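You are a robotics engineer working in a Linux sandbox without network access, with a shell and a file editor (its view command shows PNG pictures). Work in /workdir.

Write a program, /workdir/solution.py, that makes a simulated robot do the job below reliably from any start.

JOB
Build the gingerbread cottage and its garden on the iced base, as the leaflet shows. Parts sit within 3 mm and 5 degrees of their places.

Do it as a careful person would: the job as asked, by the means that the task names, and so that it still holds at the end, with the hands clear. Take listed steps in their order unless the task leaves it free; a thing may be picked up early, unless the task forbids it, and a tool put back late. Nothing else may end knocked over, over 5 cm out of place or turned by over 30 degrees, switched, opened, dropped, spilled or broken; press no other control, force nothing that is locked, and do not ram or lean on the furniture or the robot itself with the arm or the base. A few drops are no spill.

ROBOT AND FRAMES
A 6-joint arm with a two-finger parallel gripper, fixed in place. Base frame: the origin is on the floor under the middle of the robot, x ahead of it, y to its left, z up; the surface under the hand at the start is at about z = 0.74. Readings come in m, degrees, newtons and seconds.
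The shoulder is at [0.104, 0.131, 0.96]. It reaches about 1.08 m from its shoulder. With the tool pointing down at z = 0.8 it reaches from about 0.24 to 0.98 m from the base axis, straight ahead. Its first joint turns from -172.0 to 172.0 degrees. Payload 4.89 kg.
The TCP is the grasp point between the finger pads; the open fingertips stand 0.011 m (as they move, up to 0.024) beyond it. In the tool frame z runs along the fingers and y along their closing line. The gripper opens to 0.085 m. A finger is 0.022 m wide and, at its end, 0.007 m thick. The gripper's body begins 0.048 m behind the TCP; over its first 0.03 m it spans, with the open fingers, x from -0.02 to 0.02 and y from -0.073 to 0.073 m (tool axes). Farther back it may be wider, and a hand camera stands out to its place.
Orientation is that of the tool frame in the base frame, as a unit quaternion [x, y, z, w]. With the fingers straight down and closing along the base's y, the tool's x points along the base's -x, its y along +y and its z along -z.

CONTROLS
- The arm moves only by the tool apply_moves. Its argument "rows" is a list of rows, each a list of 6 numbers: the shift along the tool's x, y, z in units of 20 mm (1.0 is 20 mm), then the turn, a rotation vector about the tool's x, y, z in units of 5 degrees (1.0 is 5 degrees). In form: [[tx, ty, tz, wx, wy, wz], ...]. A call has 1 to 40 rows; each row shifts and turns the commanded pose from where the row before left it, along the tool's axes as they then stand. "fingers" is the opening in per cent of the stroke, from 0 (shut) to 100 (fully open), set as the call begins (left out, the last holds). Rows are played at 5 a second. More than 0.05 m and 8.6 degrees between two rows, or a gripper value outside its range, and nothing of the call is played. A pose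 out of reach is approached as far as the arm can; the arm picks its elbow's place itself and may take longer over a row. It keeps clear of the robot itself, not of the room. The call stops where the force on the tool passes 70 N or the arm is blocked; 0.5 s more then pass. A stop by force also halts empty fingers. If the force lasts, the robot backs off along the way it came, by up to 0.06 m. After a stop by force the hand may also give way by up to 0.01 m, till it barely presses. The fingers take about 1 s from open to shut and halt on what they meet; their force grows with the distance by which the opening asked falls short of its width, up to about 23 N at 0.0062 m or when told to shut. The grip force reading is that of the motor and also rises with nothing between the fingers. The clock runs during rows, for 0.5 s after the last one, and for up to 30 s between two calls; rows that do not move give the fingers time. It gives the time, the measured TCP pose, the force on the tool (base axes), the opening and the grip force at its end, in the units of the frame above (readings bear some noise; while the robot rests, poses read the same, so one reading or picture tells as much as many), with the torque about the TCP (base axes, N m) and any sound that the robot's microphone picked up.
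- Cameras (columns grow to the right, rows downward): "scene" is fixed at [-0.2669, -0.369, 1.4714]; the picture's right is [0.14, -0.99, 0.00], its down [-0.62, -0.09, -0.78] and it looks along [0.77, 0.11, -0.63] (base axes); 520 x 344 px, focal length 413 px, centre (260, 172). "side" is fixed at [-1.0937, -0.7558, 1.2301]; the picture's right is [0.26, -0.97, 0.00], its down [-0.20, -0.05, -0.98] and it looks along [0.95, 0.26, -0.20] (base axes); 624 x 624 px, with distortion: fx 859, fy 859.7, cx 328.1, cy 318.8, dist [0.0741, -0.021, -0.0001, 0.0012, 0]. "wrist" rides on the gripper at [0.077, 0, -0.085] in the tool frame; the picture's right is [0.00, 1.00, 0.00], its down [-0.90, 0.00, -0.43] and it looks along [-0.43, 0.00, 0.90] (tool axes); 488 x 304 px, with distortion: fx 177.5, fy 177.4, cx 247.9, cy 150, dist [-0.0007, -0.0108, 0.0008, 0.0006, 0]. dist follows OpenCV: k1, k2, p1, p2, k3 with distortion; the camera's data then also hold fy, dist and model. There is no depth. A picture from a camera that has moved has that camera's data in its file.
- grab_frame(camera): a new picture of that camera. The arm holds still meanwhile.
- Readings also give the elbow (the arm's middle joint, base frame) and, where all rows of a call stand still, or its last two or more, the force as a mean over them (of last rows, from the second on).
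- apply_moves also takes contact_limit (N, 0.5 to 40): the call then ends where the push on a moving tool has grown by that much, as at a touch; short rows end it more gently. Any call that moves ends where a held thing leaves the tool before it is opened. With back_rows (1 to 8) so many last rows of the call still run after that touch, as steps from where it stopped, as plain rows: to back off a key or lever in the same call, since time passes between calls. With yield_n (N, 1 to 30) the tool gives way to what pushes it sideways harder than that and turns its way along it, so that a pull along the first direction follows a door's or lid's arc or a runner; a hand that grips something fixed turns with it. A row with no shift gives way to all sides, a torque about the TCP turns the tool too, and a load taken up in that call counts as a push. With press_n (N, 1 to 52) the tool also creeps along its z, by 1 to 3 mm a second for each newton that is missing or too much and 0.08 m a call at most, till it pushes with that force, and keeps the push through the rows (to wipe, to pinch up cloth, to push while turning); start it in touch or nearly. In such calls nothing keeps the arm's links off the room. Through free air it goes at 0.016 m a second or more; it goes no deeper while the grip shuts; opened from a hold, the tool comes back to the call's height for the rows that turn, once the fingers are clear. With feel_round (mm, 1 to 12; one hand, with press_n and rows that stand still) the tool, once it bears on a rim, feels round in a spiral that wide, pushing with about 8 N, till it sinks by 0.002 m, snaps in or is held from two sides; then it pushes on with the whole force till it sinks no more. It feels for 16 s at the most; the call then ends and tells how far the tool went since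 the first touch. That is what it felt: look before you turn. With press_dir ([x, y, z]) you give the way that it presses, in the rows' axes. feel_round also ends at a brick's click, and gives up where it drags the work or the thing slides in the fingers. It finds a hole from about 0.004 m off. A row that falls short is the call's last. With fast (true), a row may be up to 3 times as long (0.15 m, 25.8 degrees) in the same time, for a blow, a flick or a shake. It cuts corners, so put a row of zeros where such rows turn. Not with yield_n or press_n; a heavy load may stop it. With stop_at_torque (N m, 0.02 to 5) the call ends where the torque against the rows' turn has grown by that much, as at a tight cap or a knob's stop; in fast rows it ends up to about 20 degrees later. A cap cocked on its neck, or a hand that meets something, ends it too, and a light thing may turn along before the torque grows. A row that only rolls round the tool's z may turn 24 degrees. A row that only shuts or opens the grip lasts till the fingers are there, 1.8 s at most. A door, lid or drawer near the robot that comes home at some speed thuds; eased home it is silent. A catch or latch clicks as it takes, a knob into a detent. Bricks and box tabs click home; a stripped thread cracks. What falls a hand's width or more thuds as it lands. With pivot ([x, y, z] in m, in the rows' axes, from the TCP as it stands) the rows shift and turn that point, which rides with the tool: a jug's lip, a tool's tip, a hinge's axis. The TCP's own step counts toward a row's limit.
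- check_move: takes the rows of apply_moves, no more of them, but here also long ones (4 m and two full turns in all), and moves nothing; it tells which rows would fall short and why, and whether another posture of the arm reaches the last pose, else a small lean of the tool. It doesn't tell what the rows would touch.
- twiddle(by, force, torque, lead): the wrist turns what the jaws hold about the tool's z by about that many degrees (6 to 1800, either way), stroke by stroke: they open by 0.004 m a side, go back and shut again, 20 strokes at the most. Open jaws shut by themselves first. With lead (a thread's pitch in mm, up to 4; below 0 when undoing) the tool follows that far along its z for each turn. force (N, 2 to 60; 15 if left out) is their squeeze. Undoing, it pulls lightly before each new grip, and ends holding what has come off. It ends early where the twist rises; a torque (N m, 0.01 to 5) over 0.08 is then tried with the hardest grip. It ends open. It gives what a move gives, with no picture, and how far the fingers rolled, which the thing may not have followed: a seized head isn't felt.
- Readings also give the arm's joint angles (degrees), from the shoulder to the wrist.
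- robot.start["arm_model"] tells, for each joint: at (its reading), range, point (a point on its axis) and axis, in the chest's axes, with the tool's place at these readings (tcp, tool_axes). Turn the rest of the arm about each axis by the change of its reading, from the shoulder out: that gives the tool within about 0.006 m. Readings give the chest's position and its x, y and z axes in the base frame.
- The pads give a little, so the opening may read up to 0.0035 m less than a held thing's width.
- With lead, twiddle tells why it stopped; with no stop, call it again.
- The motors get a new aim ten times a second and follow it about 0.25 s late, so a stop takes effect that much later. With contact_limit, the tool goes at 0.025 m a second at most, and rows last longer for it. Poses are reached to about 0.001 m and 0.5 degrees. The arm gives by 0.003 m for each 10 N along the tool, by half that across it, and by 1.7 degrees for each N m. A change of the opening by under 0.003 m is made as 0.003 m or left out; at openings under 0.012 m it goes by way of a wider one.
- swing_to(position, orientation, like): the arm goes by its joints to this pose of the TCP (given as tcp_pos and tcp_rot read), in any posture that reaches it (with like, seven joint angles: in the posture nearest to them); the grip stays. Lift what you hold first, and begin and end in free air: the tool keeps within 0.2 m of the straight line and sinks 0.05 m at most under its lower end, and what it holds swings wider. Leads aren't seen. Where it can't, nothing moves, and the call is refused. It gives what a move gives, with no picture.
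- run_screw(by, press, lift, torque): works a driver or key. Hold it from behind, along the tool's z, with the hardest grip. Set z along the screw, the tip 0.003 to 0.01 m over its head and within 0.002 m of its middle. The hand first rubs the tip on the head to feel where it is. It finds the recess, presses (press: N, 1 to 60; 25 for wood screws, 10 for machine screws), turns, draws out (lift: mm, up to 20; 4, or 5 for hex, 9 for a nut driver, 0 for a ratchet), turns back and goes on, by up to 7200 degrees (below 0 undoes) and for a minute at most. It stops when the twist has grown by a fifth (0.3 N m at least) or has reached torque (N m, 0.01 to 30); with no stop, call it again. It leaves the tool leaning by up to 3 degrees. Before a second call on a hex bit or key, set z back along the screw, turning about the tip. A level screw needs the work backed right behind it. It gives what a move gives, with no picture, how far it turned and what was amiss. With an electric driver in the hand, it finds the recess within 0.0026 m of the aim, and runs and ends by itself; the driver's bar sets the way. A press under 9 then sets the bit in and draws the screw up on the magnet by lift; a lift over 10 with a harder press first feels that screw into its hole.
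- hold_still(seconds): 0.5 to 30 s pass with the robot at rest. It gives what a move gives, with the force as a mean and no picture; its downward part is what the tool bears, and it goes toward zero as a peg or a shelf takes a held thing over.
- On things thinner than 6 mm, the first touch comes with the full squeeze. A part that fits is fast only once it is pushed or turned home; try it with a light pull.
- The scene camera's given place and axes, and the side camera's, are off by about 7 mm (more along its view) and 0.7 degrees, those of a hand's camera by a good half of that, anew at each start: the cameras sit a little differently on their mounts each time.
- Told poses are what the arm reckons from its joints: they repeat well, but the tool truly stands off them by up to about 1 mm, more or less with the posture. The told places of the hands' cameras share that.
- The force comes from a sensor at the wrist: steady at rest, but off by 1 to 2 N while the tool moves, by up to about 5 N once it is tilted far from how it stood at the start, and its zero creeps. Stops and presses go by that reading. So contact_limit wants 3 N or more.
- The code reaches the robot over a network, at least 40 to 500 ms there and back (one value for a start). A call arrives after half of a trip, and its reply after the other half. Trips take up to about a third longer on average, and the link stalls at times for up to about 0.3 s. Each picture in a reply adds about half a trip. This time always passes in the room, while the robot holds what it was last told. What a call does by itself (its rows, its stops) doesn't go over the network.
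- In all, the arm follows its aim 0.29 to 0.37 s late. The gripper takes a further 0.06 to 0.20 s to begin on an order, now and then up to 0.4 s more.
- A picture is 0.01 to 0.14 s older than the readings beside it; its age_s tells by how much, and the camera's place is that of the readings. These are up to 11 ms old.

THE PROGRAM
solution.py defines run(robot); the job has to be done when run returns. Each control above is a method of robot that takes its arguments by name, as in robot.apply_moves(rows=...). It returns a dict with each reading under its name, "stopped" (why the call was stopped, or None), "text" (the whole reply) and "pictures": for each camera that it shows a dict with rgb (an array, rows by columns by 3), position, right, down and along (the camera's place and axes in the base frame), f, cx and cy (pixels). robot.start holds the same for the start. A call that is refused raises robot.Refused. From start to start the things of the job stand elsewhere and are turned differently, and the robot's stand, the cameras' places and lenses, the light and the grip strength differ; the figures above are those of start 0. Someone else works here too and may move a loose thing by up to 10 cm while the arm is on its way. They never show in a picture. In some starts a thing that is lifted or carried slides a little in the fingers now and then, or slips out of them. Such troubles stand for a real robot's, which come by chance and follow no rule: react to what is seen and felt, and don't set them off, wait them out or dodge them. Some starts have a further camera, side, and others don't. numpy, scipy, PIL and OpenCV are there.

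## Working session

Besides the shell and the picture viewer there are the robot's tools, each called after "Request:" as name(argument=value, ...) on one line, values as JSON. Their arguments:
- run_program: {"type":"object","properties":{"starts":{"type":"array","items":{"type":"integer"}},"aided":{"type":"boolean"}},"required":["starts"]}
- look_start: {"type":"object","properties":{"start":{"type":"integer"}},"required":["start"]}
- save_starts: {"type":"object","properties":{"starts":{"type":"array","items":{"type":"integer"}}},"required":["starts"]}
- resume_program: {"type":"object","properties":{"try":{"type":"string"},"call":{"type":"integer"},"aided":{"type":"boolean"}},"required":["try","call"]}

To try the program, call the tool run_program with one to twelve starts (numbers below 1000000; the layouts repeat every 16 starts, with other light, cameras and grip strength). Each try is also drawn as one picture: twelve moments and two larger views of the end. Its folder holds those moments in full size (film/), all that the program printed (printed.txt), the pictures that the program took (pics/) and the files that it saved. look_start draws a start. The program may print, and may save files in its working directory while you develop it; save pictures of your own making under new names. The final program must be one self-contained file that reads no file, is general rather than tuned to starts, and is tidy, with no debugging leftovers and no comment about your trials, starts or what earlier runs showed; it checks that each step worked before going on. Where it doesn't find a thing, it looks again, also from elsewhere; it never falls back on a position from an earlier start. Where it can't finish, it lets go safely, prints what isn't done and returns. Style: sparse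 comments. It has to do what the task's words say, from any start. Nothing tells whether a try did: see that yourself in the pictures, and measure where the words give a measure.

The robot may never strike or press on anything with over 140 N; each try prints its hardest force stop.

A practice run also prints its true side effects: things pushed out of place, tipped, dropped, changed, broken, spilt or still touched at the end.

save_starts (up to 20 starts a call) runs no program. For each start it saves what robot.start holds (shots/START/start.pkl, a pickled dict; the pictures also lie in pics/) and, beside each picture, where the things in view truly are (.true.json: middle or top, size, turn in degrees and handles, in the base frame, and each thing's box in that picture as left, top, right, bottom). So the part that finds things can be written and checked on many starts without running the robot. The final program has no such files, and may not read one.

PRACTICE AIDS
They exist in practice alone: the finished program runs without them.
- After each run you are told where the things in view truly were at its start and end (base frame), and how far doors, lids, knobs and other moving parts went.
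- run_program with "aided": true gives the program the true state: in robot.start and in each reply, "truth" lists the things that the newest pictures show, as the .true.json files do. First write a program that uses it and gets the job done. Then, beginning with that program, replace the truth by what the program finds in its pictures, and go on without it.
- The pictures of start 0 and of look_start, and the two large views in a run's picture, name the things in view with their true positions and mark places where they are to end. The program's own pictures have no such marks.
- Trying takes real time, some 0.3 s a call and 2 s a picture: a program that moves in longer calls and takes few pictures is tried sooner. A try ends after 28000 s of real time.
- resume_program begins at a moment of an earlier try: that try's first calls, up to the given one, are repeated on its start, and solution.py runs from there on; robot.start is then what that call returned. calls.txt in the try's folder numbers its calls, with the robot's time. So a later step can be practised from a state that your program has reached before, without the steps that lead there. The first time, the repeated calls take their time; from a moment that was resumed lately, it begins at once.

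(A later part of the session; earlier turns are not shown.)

```bash
cd /workdir && cat src/30_arm.py src/40_bench.py
```

```text
# ---------------------------------------------------------------- the arm

STILL = [0.0] * 6
TRAVEL_STEP = 30.0
FINE_STEP = 3.0


def hand_balls(opening):
    """Rows of centre and radius that cover the hand and its camera, in the tool frame."""
    tip, inner = fingertip(opening), opening / 2
    balls = []
    for side in (-1, 1):
        balls += [(x, side * (inner + y), tip - 0.5, 0.5) for x in (-10.5, -3.5, 3.5, 10.5) for y in (0.5, 6.5)]
        balls += [(x, side * (inner + 4 + 0.2 * back), tip - back, 4)
                  for x in (-7, 0, 7) for back in (4, 10, 16, 22, 28, 34)]
        joint, knuckle = np.array([inner + 22, tip - 48]), np.array([51 + 0.12 * opening, -63 - 0.27 * opening])
        links = [joint + (knuckle - joint) * k for k in np.linspace(-0.15, 1, 6)] + [(inner + 10, tip - 40)]
        balls += [(x, side * y, z, 9) for x in (-8, 8) for y, z in links]
        balls += [(x, side * (inner / 2 + 10), z, 11) for x in (-9, 9) for z in (-40, -55, -70)]
    balls += [(0, 0, z, 42) for z in range(-92, -250, -25)]
    return np.array(balls + [(86, 0, -102, 28), (55, 0, -128, 22)], float)


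def at_ease(joints):
    """Whether the arm is far enough from the robot's body and from its full stretch to move any way."""
    return joints[0] > -98 and joints[3] > 32


class Arm:
    def __init__(self, robot):
        self.robot = robot
        model = robot.start['arm_model']
        chest = np.array(robot.start['chest position']) * 1000
        self.zero, self.limits = np.array(model['at']), np.array(model['range'])
        self.points, self.axes = np.array(model['point']) * 1000 + chest, np.array(model['axis'])
        x_axis, _, z_axis = model['tool_axes']
        self.rest = from_axes(np.array(model['tcp']) * 1000 + chest, x_axis, z_axis)
        self.note(robot.start)
        self.aim = self.tool
        self.holding, self.guard = False, {}

    def note(self, reply):
        self.tool = frame(np.array(reply['tcp_pos']) * 1000,
                          Rotation.from_quat(reply['tcp_rot']).as_rotvec(degrees=True))
        self.joints = np.array(reply['joint angles'], float)
        self.opening = reply['gripper_width'] * 1000
        self.force = np.array(reply.get('mean force') or reply['wrist_force'], float)
        self.squeeze = reply['gripper_force']
        self.stopped = reply['stopped'] or ('out of reach' if 'out of reach' in reply['text'] else None)

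    def chain(self, joints):
        """The tool's pose, and a point and the axis of each joint."""
        pose, points, axes = np.eye(4), [], []
        for turn, point, axis in zip(joints - self.zero, self.points, self.axes):
            points.append(carry(pose, point))
            axes.append(pose[:3, :3] @ axis)
            pose = pose @ frame(point, axis * turn) @ frame(-point)
        return pose @ self.rest, np.array(points), np.array(axes)

    def solve(self, goal, joints):
        for _ in range(12):
            pose, points, axes = self.chain(joints)
            miss = np.r_[goal[:3, 3] - pose[:3, 3], 4 * turn_of(goal @ inv(pose))]
            if np.linalg.norm(miss) < 1:
                within = (joints >= self.limits[:, 0] + 3) & (joints <= self.limits[:, 1] - 3)
                return joints if within[self.axes.any(1)].all() and joints[0] > -106 and joints[3] > 10 else None
            slope = np.vstack([np.radians(np.cross(axes, pose[:3, 3] - points)).T, 4 * axes.T])
            joints = joints + np.clip(np.linalg.solve(slope.T @ slope + 0.02 * np.eye(7), slope.T @ miss), -25, 25)
        return None

    def link_balls(self, joints):
        tool, points, _ = self.chain(joints)
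        links = [(points[3], points[4], 8, 84), (1.3 * points[4] - 0.3 * points[5], points[5], 5, 66),
                 (points[5], carry(tool, (0, 0, -242)), 3, 66)]
        return np.vstack([np.column_stack([np.linspace(a, b, count), np.full(count, radius)]) for a, b, count, radius in links])

    def route(self, start, joints, goal):
        """A straight way to the goal that the joints allow: a function of progress, and stations on it."""
        quaternion = Rotation.from_matrix(goal[:3, :3] @ start[:3, :3].T).as_quat()
        short = (2 * np.degrees(np.arctan2(quaternion[2], quaternion[3])) + 180) % 360 - 180
        lean = turn_of(yawed((0, 0, 0), -short) @ goal @ inv(start))
        shift = goal[:3, 3] - start[:3, 3]
        for yaw in (short, short - np.copysign(360, short)):
            def way(done, yaw=yaw):
                pose = yawed((0, 0, 0), yaw * done) @ frame(turn=lean * done) @ start
                pose[:3, 3] = start[:3, 3] + shift * done
                return pose

            turn = abs(yaw) + np.linalg.norm(lean)
            stations, now = [], joints
            for done in np.linspace(0, 1, 2 + int(max(turn / 12, np.linalg.norm(shift) / 15)))[1:]:
                now = self.solve(way(done), now)
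                if now is None:
                    break
                stations.append((way(done), now))
            else:
                return way, turn, stations
        return None

    def play(self, poses, **options):
        """Rows count from the commanded pose, which no reading tells, so aim keeps track of it."""
        for first in range(0, len(poses), 40):
            batch = poses[first:first + 40]
            steps = [inv(last) @ pose for last, pose in zip([self.aim] + batch, batch)]
            rows = [[float(v) for v in np.r_[step[:3, 3] / 20, turn_of(step) / 5]] for step in steps]
            self.note(self.robot.apply_moves(rows=rows, **options))
            self.aim = self.tool if self.stopped else batch[-1]
            if self.holding and ('left the tool' in (self.stopped or '') or self.squeeze < 0.4):
                raise Slipped('it slipped out of the fingers')
            if self.stopped:
                return False
        return True

    def move(self, *goals, step=TRAVEL_STEP):
        """Goes through the goals in free air."""
        poses, pose, joints = [], self.aim, self.joints
        for goal in goals:
            found = self.route(pose, joints, goal)
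            if found is None:
                raise Trouble('a pose is out of reach')
            way, turn, stations = found
            count = 1 + int(max(turn / 7.5, gap(pose, goal)[0] / step))
            poses += [way(done) for done in np.linspace(0, 1, count + 1)[1:]]
            pose, joints = goal, stations[-1][1]
        if not self.play(poses + [pose], **self.guard):
            raise Trouble('the arm was stopped: ' + self.stopped)
        miss = inv(self.aim) @ self.tool
        self.aim = self.aim @ frame(0.3 * miss[:3, 3], 0.3 * turn_of(miss))

    def land(self, goal):
        """Comes down exactly on the goal. The joints stick in small moves, so each try starts from above."""
        for _ in range(4):
            self.move(raised(goal, 14), goal, step=8)
            if np.linalg.norm((self.tool - goal)[:2, 3]) + gap(self.tool, goal)[1] < 0.55:
                break

    def feel(self, goal, limit=4.0, step=FINE_STEP):
        """Creeps straight to the goal, or till it touches something. Gives the way left."""
        shift = self.aim[:3, 3] - goal[:3, 3]
        count = 1 + int(np.linalg.norm(shift) / step)
        if self.play([frame(shift * left) @ goal for left in np.linspace(1, 0, count + 1)[1:]], contact_limit=limit):
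            return 0.0
        left = (self.tool - goal)[:3, 3] @ unit(shift)
        self.aim = frame(unit(shift) * left) @ goal
        return left

    def fingers(self, opening, rows=2):
        self.note(self.robot.apply_moves(rows=[STILL] * rows, fingers=float(np.clip(opening / 0.87, 0, 100))))

    def picture(self, camera):
        return self.robot.grab_frame(camera=camera)['pictures'][camera]


# ---------------------------------------------------------------- the robot at the board

CAMERA = frame((77, 0, -85), (0, -25.5, 0))
DOWN = frame(turn=(0, 180, 0))
HALF_TURN = yawed((0, 0, 0), 180)
RACKS = [frame((-300, y, 0)) for y in (-100, -30, 40, 110)]
GROUND = [(box(1000, 1000, -60, -BOARD_THICKNESS), frame()), (box(420, 150, -BOARD_THICKNESS, 0), frame())]
LEAFLET = Prism([(215, -10), (350, 270), (500, 270), (500, -10)], 600), yawed((0, 0, 0), 90)
FITTINGS = [(box(128, 98, 0, ICING - 2), frame()), (box(13, 13, 0, 20), frame((-210, -100, 0))),
            *[(box(70, 12, 0, 12), rack) for rack in RACKS],
            *[(box(44, 12, 0, 12), frame((x, 105, 0))) for x in (225, 325)],
            *[(box(14, 6, 0, 18), frame((355, y, 0))) for y in (-78, -2)]]
FRONT_WAY = (-160, -120), (110, -120)
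BACK_WAY = (-160, 125), (110, 125)
SPARE_ICING = np.array([85, 0, ICING])
CARRY_HEIGHT = 22
CARRY_STEP = 14


def hand_down(point, heading):
    """The tool pointing down, with its camera looking toward the heading."""
    return yawed(point, heading) @ DOWN


def tilt(tool):
    return angle(tool[:3, 2], -UP)


def viewpoint(target, heading, elevation, distance, dip):
    """With dip, the target shows by so much above the picture's middle, away from the fingers."""
    return yawed(target, heading) @ frame(turn=(0, 90 + elevation, 0)) @ frame((0, 0, -distance), (0, dip, 0)) @ inv(CAMERA)


def placed(pose, balls):
    return np.column_stack([carry(pose, balls[:, :3]), balls[:, 3]])


def distances(points, things):
    return np.min([shape.distance(carry(inv(pose), points)) for shape, pose in things], axis=0)


def clearance(balls, things):
    return (distances(balls[:, :3], things) - balls[:, 3]).min()


def rim_points(shape):
    return np.vstack([shape.edges(1e4 * np.array(eye))[::2, :3] for eye in ((0, 1, 0), (1, 0.5, -1))])


class Grip:
    """The tool's pose in a part's frame, the part's width there, and how open and from how far back the hand comes.

    The fingers shut by each of the bites in turn past the width, till their force is firm.
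    """
    slack, bites, firm, drop = 15, (3,), 0, 0

    def __init__(self, pose, width, opening, back):
        self.pose, self.width, self.opening = pose, width, opening
        self.lead = -back * UP

    def enter(self, arm, tool):
        return arm.feel(tool, 5, 5) < 2

    def way_out(self, tool):
        return self.lead * 1.2


class Pinch(Grip):
    """Takes a lying biscuit by the edges of an ear, with the hand leaning toward the ear's end.

    The ear's frame has x toward that end and z out of the biscuit's face. The biscuit springs back
    when it is let go, so that is done just clear of the ground.
    """
    bites, firm, drop = (2, 2, 2.5, 3), 10.5, 4

    def __init__(self, ear, lean, width, opening, slack):
        sine, cosine = np.sin(np.radians(lean)), np.cos(np.radians(lean))
        corner = ear @ frame((min(22 * cosine, 6.2 * cosine / max(sine, 0.1)), 0, 0.5), (0, lean, 0))
        super().__init__(corner @ hand_down((-11, 0, fingertip(opening)), 0), width, opening, 0)
        self.along, _, self.out = (inv(self.pose) @ ear)[:3, :3].T
        self.lead, self.slack = 30 * self.out, slack
        self.rise = 1.3 + (fingertip(width) - fingertip(opening)) * cosine

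    def enter(self, arm, tool):
        for aside in (0, 1.2, -1.2):
            goal = tool @ frame((0, aside, 0))
            if aside:
                arm.move(goal @ frame(self.lead), goal @ frame(0.5 * self.lead), step=8)
            if arm.feel(goal @ frame(-5.5 * self.out), 3) < 5.5:
                arm.move(arm.aim @ frame(self.rise * self.out))
                return True
        return False

    def way_out(self, tool):
        return 40 * max(self.along, self.out, key=lambda way: tool[2, :3] @ way)


class Bench:
    """Knows the board's pose and the parts; load is the part in the hand and held its pose in the tool frame."""

    def __init__(self, robot):
        self.arm = Arm(robot)
        self.first_pictures = robot.start['pictures']
        self.mount, self.tint = np.eye(4), 1.0
        self.board = self.load = self.held = self.grip = None
        self.parts, self.tried = [], []

    def on_board(self, things):
        return [(shape, self.board @ pose) for shape, pose in things]

    def known(self, *but):
        return [(part.shape, part.pose) for part in self.parts
                if part.pose is not None and part is not self.load and part not in but]

    def things(self, *but):
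        return self.on_board([*GROUND, LEAFLET, *FITTINGS]) + self.known(*but)

    def screens(self, *but):
        """All that may hide an edge in a picture."""
        load = [(self.load.shape, self.arm.tool @ self.held)] if self.load and self.load not in but else []
        return self.on_board(FITTINGS) + self.known(*but) + load

    def spread(self, opening):
        """Sets the empty fingers, higher up if they have no room for that."""
        arm = self.arm
        if abs(arm.opening - opening) > 2:
            if opening > arm.opening and clearance(placed(arm.aim, hand_balls(opening)), self.things()) < 4:
                arm.move(raised(arm.aim, 50))
            arm.fingers(opening)

    def look(self):
        return View(self.arm.picture('wrist'), self.mount, self.arm.tool, self.arm.opening, self.tint)

    def look_at(self, point, heading, elevation=64.5, distance=200, dip=0):
        """A picture of the point from the nearest viewpoint that is free; the heading is in the board frame."""
        target = carry(inv(self.board), point)
        changes = itertools.product((0, 25, -25, 50, -50, 90, -90), (0, 10, -10, 20), (0, 40, -40, 80))
        for turn, lower, farther in sorted(changes, key=lambda k: abs(k[0]) / 2 + abs(k[1]) + abs(k[2]) / 4):
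            plan = self.plan(self.board @ viewpoint(target, heading + turn, elevation - lower, distance + farther, dip), 8)
            if plan:
                self.arm.move(*plan)
                return self.look()
        raise Trouble('no viewpoint is free')

    def overviews(self, first):
        """Pairs of wide pictures: of this place first, then of the whole board from two sides."""
        self.spread(80)
        first = carry(inv(self.board), first) * (1, 1, 0)
        targets = sorted([(-330, 0, 0), (-160, 0, 0), (0, -110, 0), (0, 120, 0), (150, 0, 0), (340, 0, 0)],
                         key=lambda target: np.linalg.norm(target - first))
        for target, heading in [(first, 90), (first, 0), *itertools.product(targets, [90]), *itertools.product(targets, [150])]:
            beside = carry(self.board @ yawed(target, heading), [(0, 60, 0), (0, -60, 0)])
            with contextlib.suppress(Trouble):
                yield [self.look_at(point, heading, 68, 290, 10) for point in beside]

    def find_base(self):
        arm = self.arm
        height = TABLE + BOARD_THICKNESS
        views = [View(picture, tool=arm.tool if name == 'wrist' else None, opening=arm.opening)
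                 for name, picture in self.first_pictures.items()]
        guesses = sorted((spot_base(view, height, arm.tool[:2, 3], 750, 6) for view in views), key=lambda g: -g[0])
        spots = [pose[:2, 3] for score, pose in guesses if score > 0.4]
        spots += [600 * np.array([np.cos(a), np.sin(a)]) for a in np.radians([-30, 0, -60, 30])]
        for spot in spots:
            goal = hand_down((*(spot - 40 * unit(spot)), height + 280), np.degrees(np.arctan2(spot[1], spot[0])))
            if arm.route(arm.tool, arm.joints, goal) is None:
                continue
            arm.move(goal)
            view = self.look()
            score, board = spot_base(view, height, spot, 330, 3)
            if score > 0.45:
                board, share = refine([view], BASE_TOP, board, (10, 10, 20, 0, 0, 5), reaches=(4, 3, 2, 1.5))
                if share > 0.6:
                    return board
        raise Trouble('the iced base was not found')

    def survey(self):
        """Finds the base, calibrates the hand's camera on it and takes the grey of the board."""
        self.board = self.find_base()
        views, boards = [], []
        for heading, elevation in ((90, 85), (90, 52), (0, 75), (-30, 58), (180, 60), (170, 82)):
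            view = self.look_at(carry(self.board, ICING * UP), heading, elevation, 185)
            board = search([view], BASE_TOP, around(self.board, x=(10, 1), y=(10, 1), z=(8, 4)))
            board, share = refine([view], BASE_TOP, board, (5, 5, 8, 2, 2, 2), reaches=(4, 3, 2, 1.5))
            if share > 0.5:
                views.append(view)
                boards.append(board)
        if len(views) < 4:
            raise Trouble('the iced base was not seen well enough')
        self.mount, self.board, miss = calibrate(views, boards, self.board)
        if miss > 0.5:
            raise Trouble('the views of the base do not agree')
        bare = carry(self.board, [(x, y, 0) for x in span(160, 20) for y in (-130, 130)])
        grey = np.median(np.vstack([colours[seen] for colours, seen in (view.colours(bare) for view in views)]), 0)
        self.tint = np.array([1, 1, 0.92]) * grey[1] / grey

    def board_in(self, view):
        """The board's pose as this picture shows it, which cancels the arm's own error here."""
        board, share = refine([view], BASE_TOP, self.board, (1, 1, 0.5, 0, 0, 0.2), self.screens())
        return board if share > 0.5 else self.board

    def tool_balls(self):
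        balls = hand_balls(self.arm.opening)
        if self.load:
            rims = carry(self.held, self.load.rims)
            balls = np.vstack([balls, np.column_stack([rims, np.zeros(len(rims))])])
        return balls

    def room(self, stations, balls, things):
        return clearance(np.vstack([np.vstack([placed(pose, balls), self.arm.link_balls(joints)])
                                    for pose, joints in stations]), things)

    def legs(self, corners):
        """The stations on each leg of a way through these poses, or None where the joints don't allow it."""
        pose, joints, legs = self.arm.tool, self.arm.joints, []
        for corner in corners:
            found = self.arm.route(pose, joints, corner)
            if found is None:
                return None
            legs.append(found[2])
            pose, joints = found[2][-1]
        return legs

    def plan(self, goal, margin=2.0, via=None, then=None):
        """The lowest free way to the goal: up, across and down. The arm has to have room for a last move to then."""
        arm, things, balls = self.arm, self.things(), self.tool_balls()
        if clearance(placed(goal, balls), things) < margin:
            return None
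        low, high = sorted((arm.aim[2, 3], goal[2, 3]))
        for height in (low, high, *np.arange(high + 20, self.board[2, 3] + 330, 20)):
            for marks in ([] if via is None else [[arm.aim, via, goal]]) + [[arm.aim, goal]]:
                corners = [raised(pose, max(height - pose[2, 3], 0)) for pose in marks] + [goal]
                legs = self.legs(corners + [goal if then is None else then])
                if (legs and all(at_ease(leg[-1][1]) for leg in legs[-2:])
                        and clearance(arm.link_balls(legs[-1][-1][1]), things) > 2
                        and self.room(sum(legs[1:-2], []), balls, things) > 12
                        and self.room(legs[-2], balls, things) >= margin):
                    return [c for c, last in zip(corners, [arm.aim] + corners) if max(gap(c, last)) > 0.01] or [goal]
        return None

    def travel(self, goals, **options):
        """Goes to the first of these poses that has a free way, and gives its index."""
        for index, goal in enumerate(goals):
            plan = self.plan(goal, **options)
            if plan:
                self.arm.move(*plan, step=CARRY_STEP if self.load else TRAVEL_STEP)
                return index
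        raise Trouble('no way is free')

    def haul(self, spot, sides=(FRONT_WAY, BACK_WAY)):
        """Carries the load low to a spot beside its place, round the cottage if need be; not if it is nearer as it is."""
        arm, pose = self.arm, inv(self.board) @ self.arm.aim @ self.held
        here, place = pose[:2, 3], self.load.place[:2, 3]
        if np.linalg.norm(here - place) < np.linalg.norm(spot - place) + 30:
            return
        things, balls = self.things(), self.tool_balls()
        rise = max(ICING + CARRY_HEIGHT - carry(pose, self.load.rims)[:, 2].min(), 0)
        hand = frame((*-here, rise)) @ pose @ inv(self.held)
        for side, yaw in itertools.product(sides, (0, 45, -45, 90, -90, 135, -135, 180)):
            ways = [np.array([here, *corners, spot]) for count in range(3) for corners in itertools.permutations(side, count)]
            for way in sorted(ways, key=lambda way: np.linalg.norm(np.diff(way, axis=0), axis=1).sum()):
                corners = [self.board @ yawed((*point, 0), yaw * (k > 0)) @ hand for k, point in enumerate(way)]
                if min(clearance(placed(corner, balls), things) for corner in corners[1:]) > 10:
                    legs = self.legs(corners)
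                    if legs and at_ease(legs[-1][-1][1]) and self.room(sum(legs[1:], []), balls, things) > 10:
                        return arm.move(*corners, step=CARRY_STEP)

    def reach(self, part, grips):
        """Brings the open hand to the first grip that has room, and gives it. Those that were tried before come last."""
        arm, things = self.arm, self.things(part)
        for grip in sorted(grips, key=lambda grip: sum(max(gap(part.pose @ grip.pose, old)) < 6 for old in self.tried)):
            tool, balls = part.pose @ grip.pose, hand_balls(grip.opening)
            if min(clearance(placed(tool @ frame(k * grip.lead), balls), things) for k in (0, 0.5)) > 1:
                self.spread(grip.opening)
                plan = self.plan(tool @ frame(grip.lead), then=tool)
                if plan:
                    self.tried.append(tool)
                    arm.move(*plan)
                    return grip
        return None

    def grasp(self, part, grip):
        arm, tool = self.arm, part.pose @ grip.pose
        arm.move(tool @ frame(0.85 * grip.lead))
        if not grip.enter(arm, tool):
            raise Trouble('the fingers met something')
        bites, firm = ((0.3, 0.5, 0.6, 0.6), 2) if part.fragile else (grip.bites, grip.firm)
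        for bite in bites:
            if firm:
                arm.fingers(min(grip.width + 7, grip.opening))
            arm.fingers(grip.width - bite, rows=5)
            if arm.squeeze > firm:
                break
        if arm.squeeze < 0.8 or abs(arm.opening - grip.width) > 2.9:
            raise Trouble('the fingers did not close on it')
        self.load, self.held, self.grip, arm.holding = part, inv(arm.tool) @ part.pose, grip, True

    def unload(self):
        self.load.pose = self.arm.tool @ self.held
        self.load, self.held, self.arm.holding, self.arm.guard = None, None, False, {}

    def release(self):
        """Opens the fingers and draws them back."""
        arm, grip = self.arm, self.grip
        self.unload()
        arm.fingers(min(grip.width + grip.slack, 85))
        arm.move(arm.aim @ frame(grip.way_out(arm.aim)), step=8)

    def free_spots(self):
        """Roomy spots on the board, the best first, and last one on the base."""
        spots = np.array([(x, y, 0.0) for x in range(-390, 391, 15) for y in range(-120, 121, 15)])
        points = carry(self.board, spots)
        room = np.min([distances(points + 8 * UP, self.things()[len(GROUND):]), 440 - abs(spots[:, 0]),
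                       175 - abs(spots[:, 1]), np.full(len(spots), 75)], axis=0)
        chosen = []
        for spot in spots[np.argsort(0.08 * np.linalg.norm(points - self.arm.tool[:3, 3], axis=1) - room)[:400]]:
            if all(np.linalg.norm(spot - other) > 40 for other in chosen):
                chosen.append(spot)
        return chosen[:10] + [SPARE_ICING]

    def bring_to_rest(self, attitudes):
        """Takes the load over a free spot, in the first of these attitudes that suits the hand. Gives its pose down there."""
        things, balls, spots = self.things(), self.tool_balls(), self.free_spots()
        for attitude in attitudes:
            points = carry(attitude, self.load.rims)
            centred = frame(-np.r_[(points.min(0) + points.max(0))[:2] / 2, points[:, 2].min()]) @ attitude
            for spot in spots if tilt(attitude @ inv(self.held)) < 68 else []:
                poses = [yawed(spot, yaw) @ centred for yaw in range(0, 360, 15)]
                for pose in sorted(poses, key=lambda pose: 2 * pose[1, 2] - (pose @ inv(self.held))[1, 2]):
                    goal = self.board @ pose @ inv(self.held)
                    if clearance(placed(raised(goal, 10), balls), things) > 8:
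                        plan = self.plan(raised(goal, 25), then=goal)
                        if plan:
                            self.arm.move(*plan, step=CARRY_STEP)
                            return self.board @ pose
        raise Trouble('no spot is free to put it down')

    def set_down(self, pose):
        goal = pose @ inv(self.held)
        self.arm.move(raised(goal, 15), step=8)
        for _ in range(3):
            if self.arm.feel(raised(goal, -4), 3) < 8:
                break
        if self.grip.drop:
            self.arm.move(raised(self.arm.aim, self.grip.drop))
        self.release()

    def lose_load(self):
        part = self.load
        self.unload()
        part.forget()

    def back_off(self):
        """Gets the hand clear after a step that failed."""
        arm = self.arm
        if not self.load and self.grip and arm.opening < self.grip.width + 1:
            arm.fingers(min(self.grip.width + self.grip.slack, 85))
        shifts = [25 * UP] if self.load else [-30 * arm.aim[:3, 2], 50 * UP]
        if not at_ease(arm.joints):
            shifts.append(40 * unit((self.board - arm.aim)[:3, 3] * (1, 1, 0)))
        for shift in shifts:
            goal = frame(shift) @ arm.aim
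            if goal[2, 3] < self.board[2, 3] + 260 and arm.route(arm.tool, arm.joints, goal):
                arm.feel(goal, 10, 5)
```

```bash
cd /workdir && sed -n 1,340p src/50_parts.py
```

```text
# ---------------------------------------------------------------- the parts

class Part:
    """place is in the board frame. pose is where the part was last seen; if None, hint is where to look first."""
    middle = np.zeros(3)
    lies_loose = True
    fragile = False

    def __init__(self, bench, name, shape, place, hint):
        self.bench, self.arm = bench, bench.arm
        self.name, self.shape, self.rims, self.place = name, shape, rim_points(shape), place
        self.pose, self.hint = None, carry(bench.board, hint)
        self.views = []
        self.done = False
        self.patience = 40

    def fit(self, views, pose, doubt, **options):
        return refine(views, self.shape, pose, doubt, self.bench.screens(self), **options)

    def askew(self, turned):
        return min(gap(turned, way)[1] for way in (np.eye(4), HALF_TURN))

    def in_place(self, shift=3, turn=5):
        place = self.bench.board @ self.place
        return (np.linalg.norm(carry(self.pose, self.middle) - carry(place, self.middle)) < shift
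                and self.askew(inv(place) @ self.pose) < turn)

    def forget(self):
        if self.pose is not None:
            self.pose, self.hint = None, carry(self.pose, self.middle)

    def may_be_at(self, point):
        x, y, z = carry(inv(self.bench.board), point)
        others = self.bench.known(self)
        return abs(x) < 600 and abs(y) < 260 and -25 < z < 190 and distances(point[None], others)[0] > 3

    def hunt(self):
        """Looks for the part from afar and measures it from close by."""
        self.forget()
        checked = []
        for views in self.bench.overviews(self.hint):
            points = [point for point in self.sightings(views)
                      if self.may_be_at(point) and all(np.linalg.norm(point - old) > 12 for old in checked)]
            for point in sorted(points, key=lambda point: np.linalg.norm(point - self.hint))[:2]:
                checked.append(point)
                self.pose = self.measure(point)
                if self.pose is not None:
                    return
        self.patience -= 12
        raise Trouble('it was not found')

    def advance(self):
        """Takes the next step with this part. It is done once it is seen in its place."""
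        if self.bench.load is not self:
            if self.pose is None or not self.confirm():
                self.hunt()
            self.done = self.in_place()
        if not self.done:
            self.patience -= 1
            self.work()

    def work(self):
        if self.bench.load is not self:
            self.fetch()
        self.put()

    def fetch(self):
        grip = self.bench.reach(self, self.grips())
        if grip is None:
            self.forget()
            self.patience -= 6
            raise Trouble('the hand has no room to take it')
        pose, share = self.last_look(self.bench.look())
        if share < 0.42:
            self.forget()
            raise Trouble('it is no longer there')
        self.pose = pose
        self.bench.grasp(self, grip)
        self.lift()

    def lift(self):
        self.arm.move(raised(self.arm.aim, 30), step=8)

    def put_aside(self):
        """Lays the held part on a free spot as it lay before."""
        attitude = frame(turn=turn_of(inv(self.bench.board) @ self.pose))
        self.bench.set_down(self.bench.bring_to_rest([attitude]))


# An ear's inner end (x, z), its direction from z, its width, the opening to come with and the slack to leave with.
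EARS = {WALL: [((52.5, 48), 0, 13.8, 18, 1.6), ((0, 33), 90, 66, 80, 12)],
        GABLE: [((60.8, 59.8), 45, 9.9, 24, 14), ((54.5, 18), 180, 13.8, 18, 1.6)],
        NOTCHED_TREE: [((0, 33), 0, 54, 66, 12), ((0, 11), 180, 36, 48, 12)],
        POINTED_TREE: [((0, 33), 0, 54, 66, 12), ((0, 55), 0, 40, 52, 12)]}


class Biscuit(Part):
    """A wall, gable or tree. It waits in a rack, is taken at a height and goes entry mm down into slots or notches.

    stop is a flat spot of icing beside its place. A biscuit that has fallen is first stood up on a free spot.
    """
    SEATED = (3, 0.7, 0.5, 4, 0.2, 0.5)
    LOOSE = (3, 3, 3, 4, 3, 3)
    lies_loose = False

    def __init__(self, bench, name, shape, rack, place, height, entry, stop):
        super().__init__(bench, name, shape, place, rack[:3, 3])
        self.rack, self.entry, self.stop = rack, entry, stop
        self.middle, self.pose = shape.middle, bench.board @ rack
        self.fragile = shape in (NOTCHED_TREE, POINTED_TREE)
        self.top_grips = [Grip(hand_down((0, 0, height), heading), 7, 24, shape.high[2] + 36 - height) for heading in (0, 180)]

    def doubt(self):
        local = inv(self.bench.board @ self.rack) @ self.pose
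        return self.SEATED if abs(local[1:3, 3]).max() < 1.5 and local[2, 2] > 0.98 else self.LOOSE

    def confirm(self):
        bench = self.bench
        lengthwise = (inv(bench.board) @ self.pose)[:3, 0]
        heading = 150 if abs(lengthwise[0]) > 0.7 else 125
        guess, self.views = self.pose, []
        for turn in (0, -100):
            self.views.append(bench.look_at(carry(guess, self.middle), heading + turn, 60, 135 + self.middle[2]))
            pose = search(self.views, self.shape, around(guess, x=(5, 1), rx=(7, 0.7)), bench.screens(self))
            pose, share = self.fit(self.views, pose, self.doubt())
            if share > 0.45:
                self.pose = pose
                if turn or self.doubt() == self.SEATED or self.in_place():
                    return True
        return False

    def patches(self, views):
        return [patch(view, is_green if self.fragile else is_brown, self.bench.known(self)) for view in views]

    def sightings(self, views):
        return crossings(views, [middles(mask) for mask in self.patches(views)], 12)

    def measure(self, point):
        self.views = [self.bench.look_at(point, heading, 56, 220, 12) for heading in (20, 90, 160)]
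        patches = self.patches(self.views)
        closer = [p for p in crossings(self.views, [middles(mask) for mask in patches], 20) if np.linalg.norm(p - point) < 50]
        upturn = frame(self.middle, (0, 180, 0)) @ frame(-self.middle)
        for point in sorted(closer, key=lambda p: np.linalg.norm(p - point))[:1] + [point]:
            fits = [self.fit(self.views, pose @ way, self.LOOSE, reaches=(4, 3, 2, 1.5, 1.5))
                    for pose in best_covers(self.views, patches, self.shape, point) for way in (np.eye(4), upturn)]
            pose, share = max(fits, key=lambda fit: fit[1])
            if share > 0.55:
                return pose
        return None

    def grips(self):
        """The top first; then those with which it can be stood up, and last those with which it can only be moved."""
        others = face_grips(self.shape)
        for ((x, z), turn, *sizes), side, face in itertools.product(EARS[self.shape], (1, -1), (1, -1)):
            ear = from_axes((side * x, 0, z), frame(turn=(0, side * turn, 0))[:3, 2], (0, face, 0))
            others += [Pinch(ear, lean, *sizes) for lean in (0, 20, 35, 45, 55, 65)]
        facing = self.bench.board @ hand_down((0, 0, 0), 170)

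        def effort(grip):
            now, upright = tilt(self.pose @ grip.pose), tilt(grip.pose)
            return (max(now, upright) if upright < 63 else 100 + now) + 0.03 * gap(self.pose @ grip.pose, facing)[1]

        return [grip for grips in (self.top_grips, others) for grip in sorted(grips, key=effort)
                if tilt(self.pose @ grip.pose) < 72]

    def last_look(self, view):
        return self.fit(self.views + [view], self.pose, self.doubt())

    def lift(self):
        bench, grip = self.bench, self.bench.grip
        if grip in self.top_grips:
            bench.held = inv(grip.pose) @ frame((grip.pose @ bench.held)[:3, 3] * (1, 0, 1))
            self.arm.move(self.arm.aim @ frame((0, 0, -18)), step=6)
            return
        self.arm.guard = {'contact_limit': 15}
        if tilt(grip.pose) < 63:
            self.rear_up()
        for _ in range(4):
            super().lift()
            self.find_in_hand()
            if distances(carry(self.arm.tool @ bench.held, self.rims), bench.things()).min() > 18:
                break

    def rear_up(self):
        """Turns the biscuit up about its foot as far as there is room, for it sags in the fingers while it hangs flat."""
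        bench, things = self.bench, self.bench.things()
        foot = max(carry(self.pose, self.rims[self.rims[:, 2] < 0.5]), key=lambda point: point[2])
        turn = unit(np.cross(self.pose[:3, 2], UP)) * angle(self.pose[:3, 2], UP)
        for share, rise in itertools.product((1, 0.7, 0.4), (4, 40, 80)):
            path = [frame(foot + rise * done ** 2 * UP, turn * share * done) @ frame(-foot) @ self.arm.aim
                    for done in np.linspace(0, 1, 7)[1:]]
            legs = bench.legs(path)
            if (legs and at_ease(legs[-1][-1][1]) and bench.room(sum(legs[1:], []), bench.tool_balls(), things) > 0
                    and bench.room(sum(legs[1:], []), hand_balls(self.arm.opening), things) > 8):
                return self.arm.move(*path, step=8)

    def find_in_hand(self):
        """A biscuit that is held by its edges turns about the fingertips, and gives a little along their line."""
        bench, view = self.bench, self.bench.look()
        tips, line = view.tool @ frame((0, 0, 20)), np.r_[bench.held[1, :3], 0]
        forms = [frame(self.middle) @ (np.eye(4) - give * np.outer(line, line)) @ frame(-self.middle)
                 for give in (0.06, 0.03, 0)]
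        pose = view.tool @ bench.held @ forms[0]
        for spans in (dict(x=(6, 3), z=(6, 3), rx=(15, 3), ry=(30, 3), rz=(6, 3)),
                      dict(x=(3, 1), y=(2, 2), z=(3, 1), rx=(3, 1.5), ry=(3, 1.5), rz=(3, 1.5))):
            pose = search([view], self.shape, around(tips, **spans) @ inv(tips) @ pose, bench.screens(self))
        starts = [pose @ np.linalg.inv(forms[0]) @ form for form in forms]
        fits = [self.fit([view], start, (1, 1, 1, 4, 4, 4), reaches=(4, 3, 2, 1.5, 1.5), pivot=tips) for start in starts]
        (pose, share), form = max(zip(fits, forms), key=lambda pair: pair[0][1])
        if share > 0.5:
            bench.held = inv(view.tool) @ pose @ np.linalg.inv(form)

    def stand_up(self):
        pose = self.bench.bring_to_rest([np.eye(4), *lying(self.bench.grip, (1, -1))])
        self.find_in_hand()
        self.bench.set_down(pose)
        if pose[2, 2] < 0.9:
            self.forget()

    def touch_down(self, stop):
        """Sets the foot on flat icing, which levels the part and tells how deep it hangs in the fingers."""
        bench, arm = self.bench, self.arm
        arm.feel(raised(stop @ inv(bench.held), -1.5), 3 if self.fragile else 5)
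        sunk = (arm.tool @ bench.held - stop)[2, 3]
        bench.held = inv(arm.tool) @ raised(arm.tool @ bench.held, -sunk)

    def sight(self):
        """Measures the base and the held part in one picture, and gives the board's pose."""
        bench, view = self.bench, self.bench.look()
        bench.held = inv(view.tool) @ refine([view], self.shape, view.tool @ bench.held, (0, 0.5, 0, 0.5, 0, 0.5))[0]
        return bench.board_in(view)

    def corner_first(self, seat):
        """Dips one corner into the slot, draws it to the slot's end and lets the rest follow."""
        arm, half = self.arm, self.shape.outline[0, 0]
        slant = np.degrees(np.arcsin(3 / half))

        def corner_at(x, z, slant):
            return seat @ frame((half + x, 0, z), (0, slant, 0)) @ frame((-half, 0, 0)) @ inv(self.bench.held)

        arm.land(corner_at(-2.5, 13, slant))
        if arm.feel(corner_at(-2.5, 5.5, slant), 3):
            return False
        arm.move(corner_at(1.5, 5.5, slant), corner_at(1.5, 5, 0), corner_at(0, 4, 0), step=1.5)
        return arm.feel(corner_at(0, -2.5, 0), 3 if self.fragile else 5) < 5

    def straight_down(self, seat):
        arm, goal = self.arm, seat @ inv(self.bench.held)
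        arm.land(raised(goal, self.entry + 10))
        return arm.feel(raised(goal, -2.5), 3 if self.fragile else 5) < 8

    def put(self):
        bench, arm = self.bench, self.arm
        if bench.grip not in self.top_grips:
            return self.stand_up()
        facing = bench.board @ hand_down((0, 0, 0), 135)
        places = sorted((self.place, self.place @ HALF_TURN), key=lambda p: gap(bench.board @ p @ inv(bench.held), facing)[1])
        stops = [bench.board @ frame((*self.stop, ICING) - self.place[:3, 3]) @ place for place in places]
        hovers = [raised(stop @ inv(bench.held), CARRY_HEIGHT) for stop in stops]
        side = np.copysign(165, (inv(bench.board) @ arm.aim)[0, 3])
        along = min((bench.board @ frame((side, self.stop[1], ICING + CARRY_HEIGHT)) @ way @ inv(bench.held)
                     for way in (np.eye(4), HALF_TURN)), key=lambda via: gap(via, arm.aim)[1])
        choice = bench.travel(hovers, via=along if gap(arm.aim, hovers[0])[0] > 150 else None)
        place, stop = places[choice], stops[choice]
        for miss in (0, 0.8, -0.8, 1.6, -1.6):
            self.touch_down(stop)
            above = raised(bench.board @ place @ inv(bench.held), self.entry + 14)
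            arm.move(raised(arm.aim, above[2, 3] - arm.aim[2, 3]), above, step=12)
            board = self.sight()
            if self.entry == 10:
                seated = self.corner_first(board @ place @ frame((0, miss, 0)))
            else:
                seated = self.straight_down(board @ place @ frame((miss, 0, 0)))
            if seated:
                return bench.release()
            back = stop @ inv(bench.held)
            arm.move(raised(above, 6), raised(back, above[2, 3] + 6 - back[2, 3]), step=8)
        self.patience -= 4
        raise Trouble('it did not go into its place')


def face_grips(shape):
    """Grips on a biscuit's faces, from all round its rim."""
    grips = []
    for turn, heading in itertools.product(range(0, 360, 30), (0, 180)):
        ray = frame(shape.middle, (0, turn, 0))
        steps = np.arange(90.0)
        rim = steps[shape.distance(carry(ray, steps[:, None] * UP)) == 0].max(initial=0)
        grips.append(Grip(ray @ hand_down((0, 0, rim + 4), heading), 2 * shape.half, 24, 36))
    return grips


def lying(grip, faces):
    """Attitudes of a biscuit with one of these faces up: flat, or lifted on the side of the hand."""
    flats = [frame(turn=(90 * face, 0, 0)) for face in faces]
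    return [frame(turn=lift * unit(np.cross(UP, (flat @ grip.pose)[:3, 2]))) @ flat for lift in (0, 25, 40) for flat in flats]


class Knobbed(Part):
    """A part that is found by a round knob of one colour."""

    def knobs(self, view):
        return blobs(view, self.colour, self.bench.board[2, 3] + 15, self.radius)

    def sightings(self, views):
        return crossings(views, [self.knobs(view) for view in views], 4)

    def measure(self, point):
        views = []
        for heading in (45, 135, 90, 200):
            view = self.bench.look_at(point, heading, 60, 185, 6)
            for pair in ([other, view] for other in views):
                near = [p for p in self.sightings(pair) if self.may_be_at(p) and np.linalg.norm(p - point) < 60]
                if near:
                    self.views = pair
                    return self.pose_from(min(near, key=lambda p: np.linalg.norm(p - point)))
            views.append(view)
        return None

    def confirm(self):
        pose = self.measure(carry(self.pose, self.knob))
        self.pose = self.pose if pose is None else pose
        return pose is not None


class Roof(Knobbed):
    colour, radius, knob = staticmethod(is_red), 10, GUMDROP

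    def fit(self, views, pose, doubt, **options):
        return super().fit([view.unpiped() for view in views], pose, doubt, **options)

    def fit_flat(self, pose, shift, turn):
        """Fits a pose near this one, in the same plane."""
        poses = around(pose, x=(shift, 1), y=(shift, 1), rz=(turn, 1.5))
        pose = search([view.unpiped() for view in self.views], ROOF, poses, self.bench.screens(self))
        return self.fit(self.views, pose, (2, 2, 0.2, 0.2, 0.2, 3), reaches=(2, 1.5, 1.5))

    def pose_from(self, knob):
```

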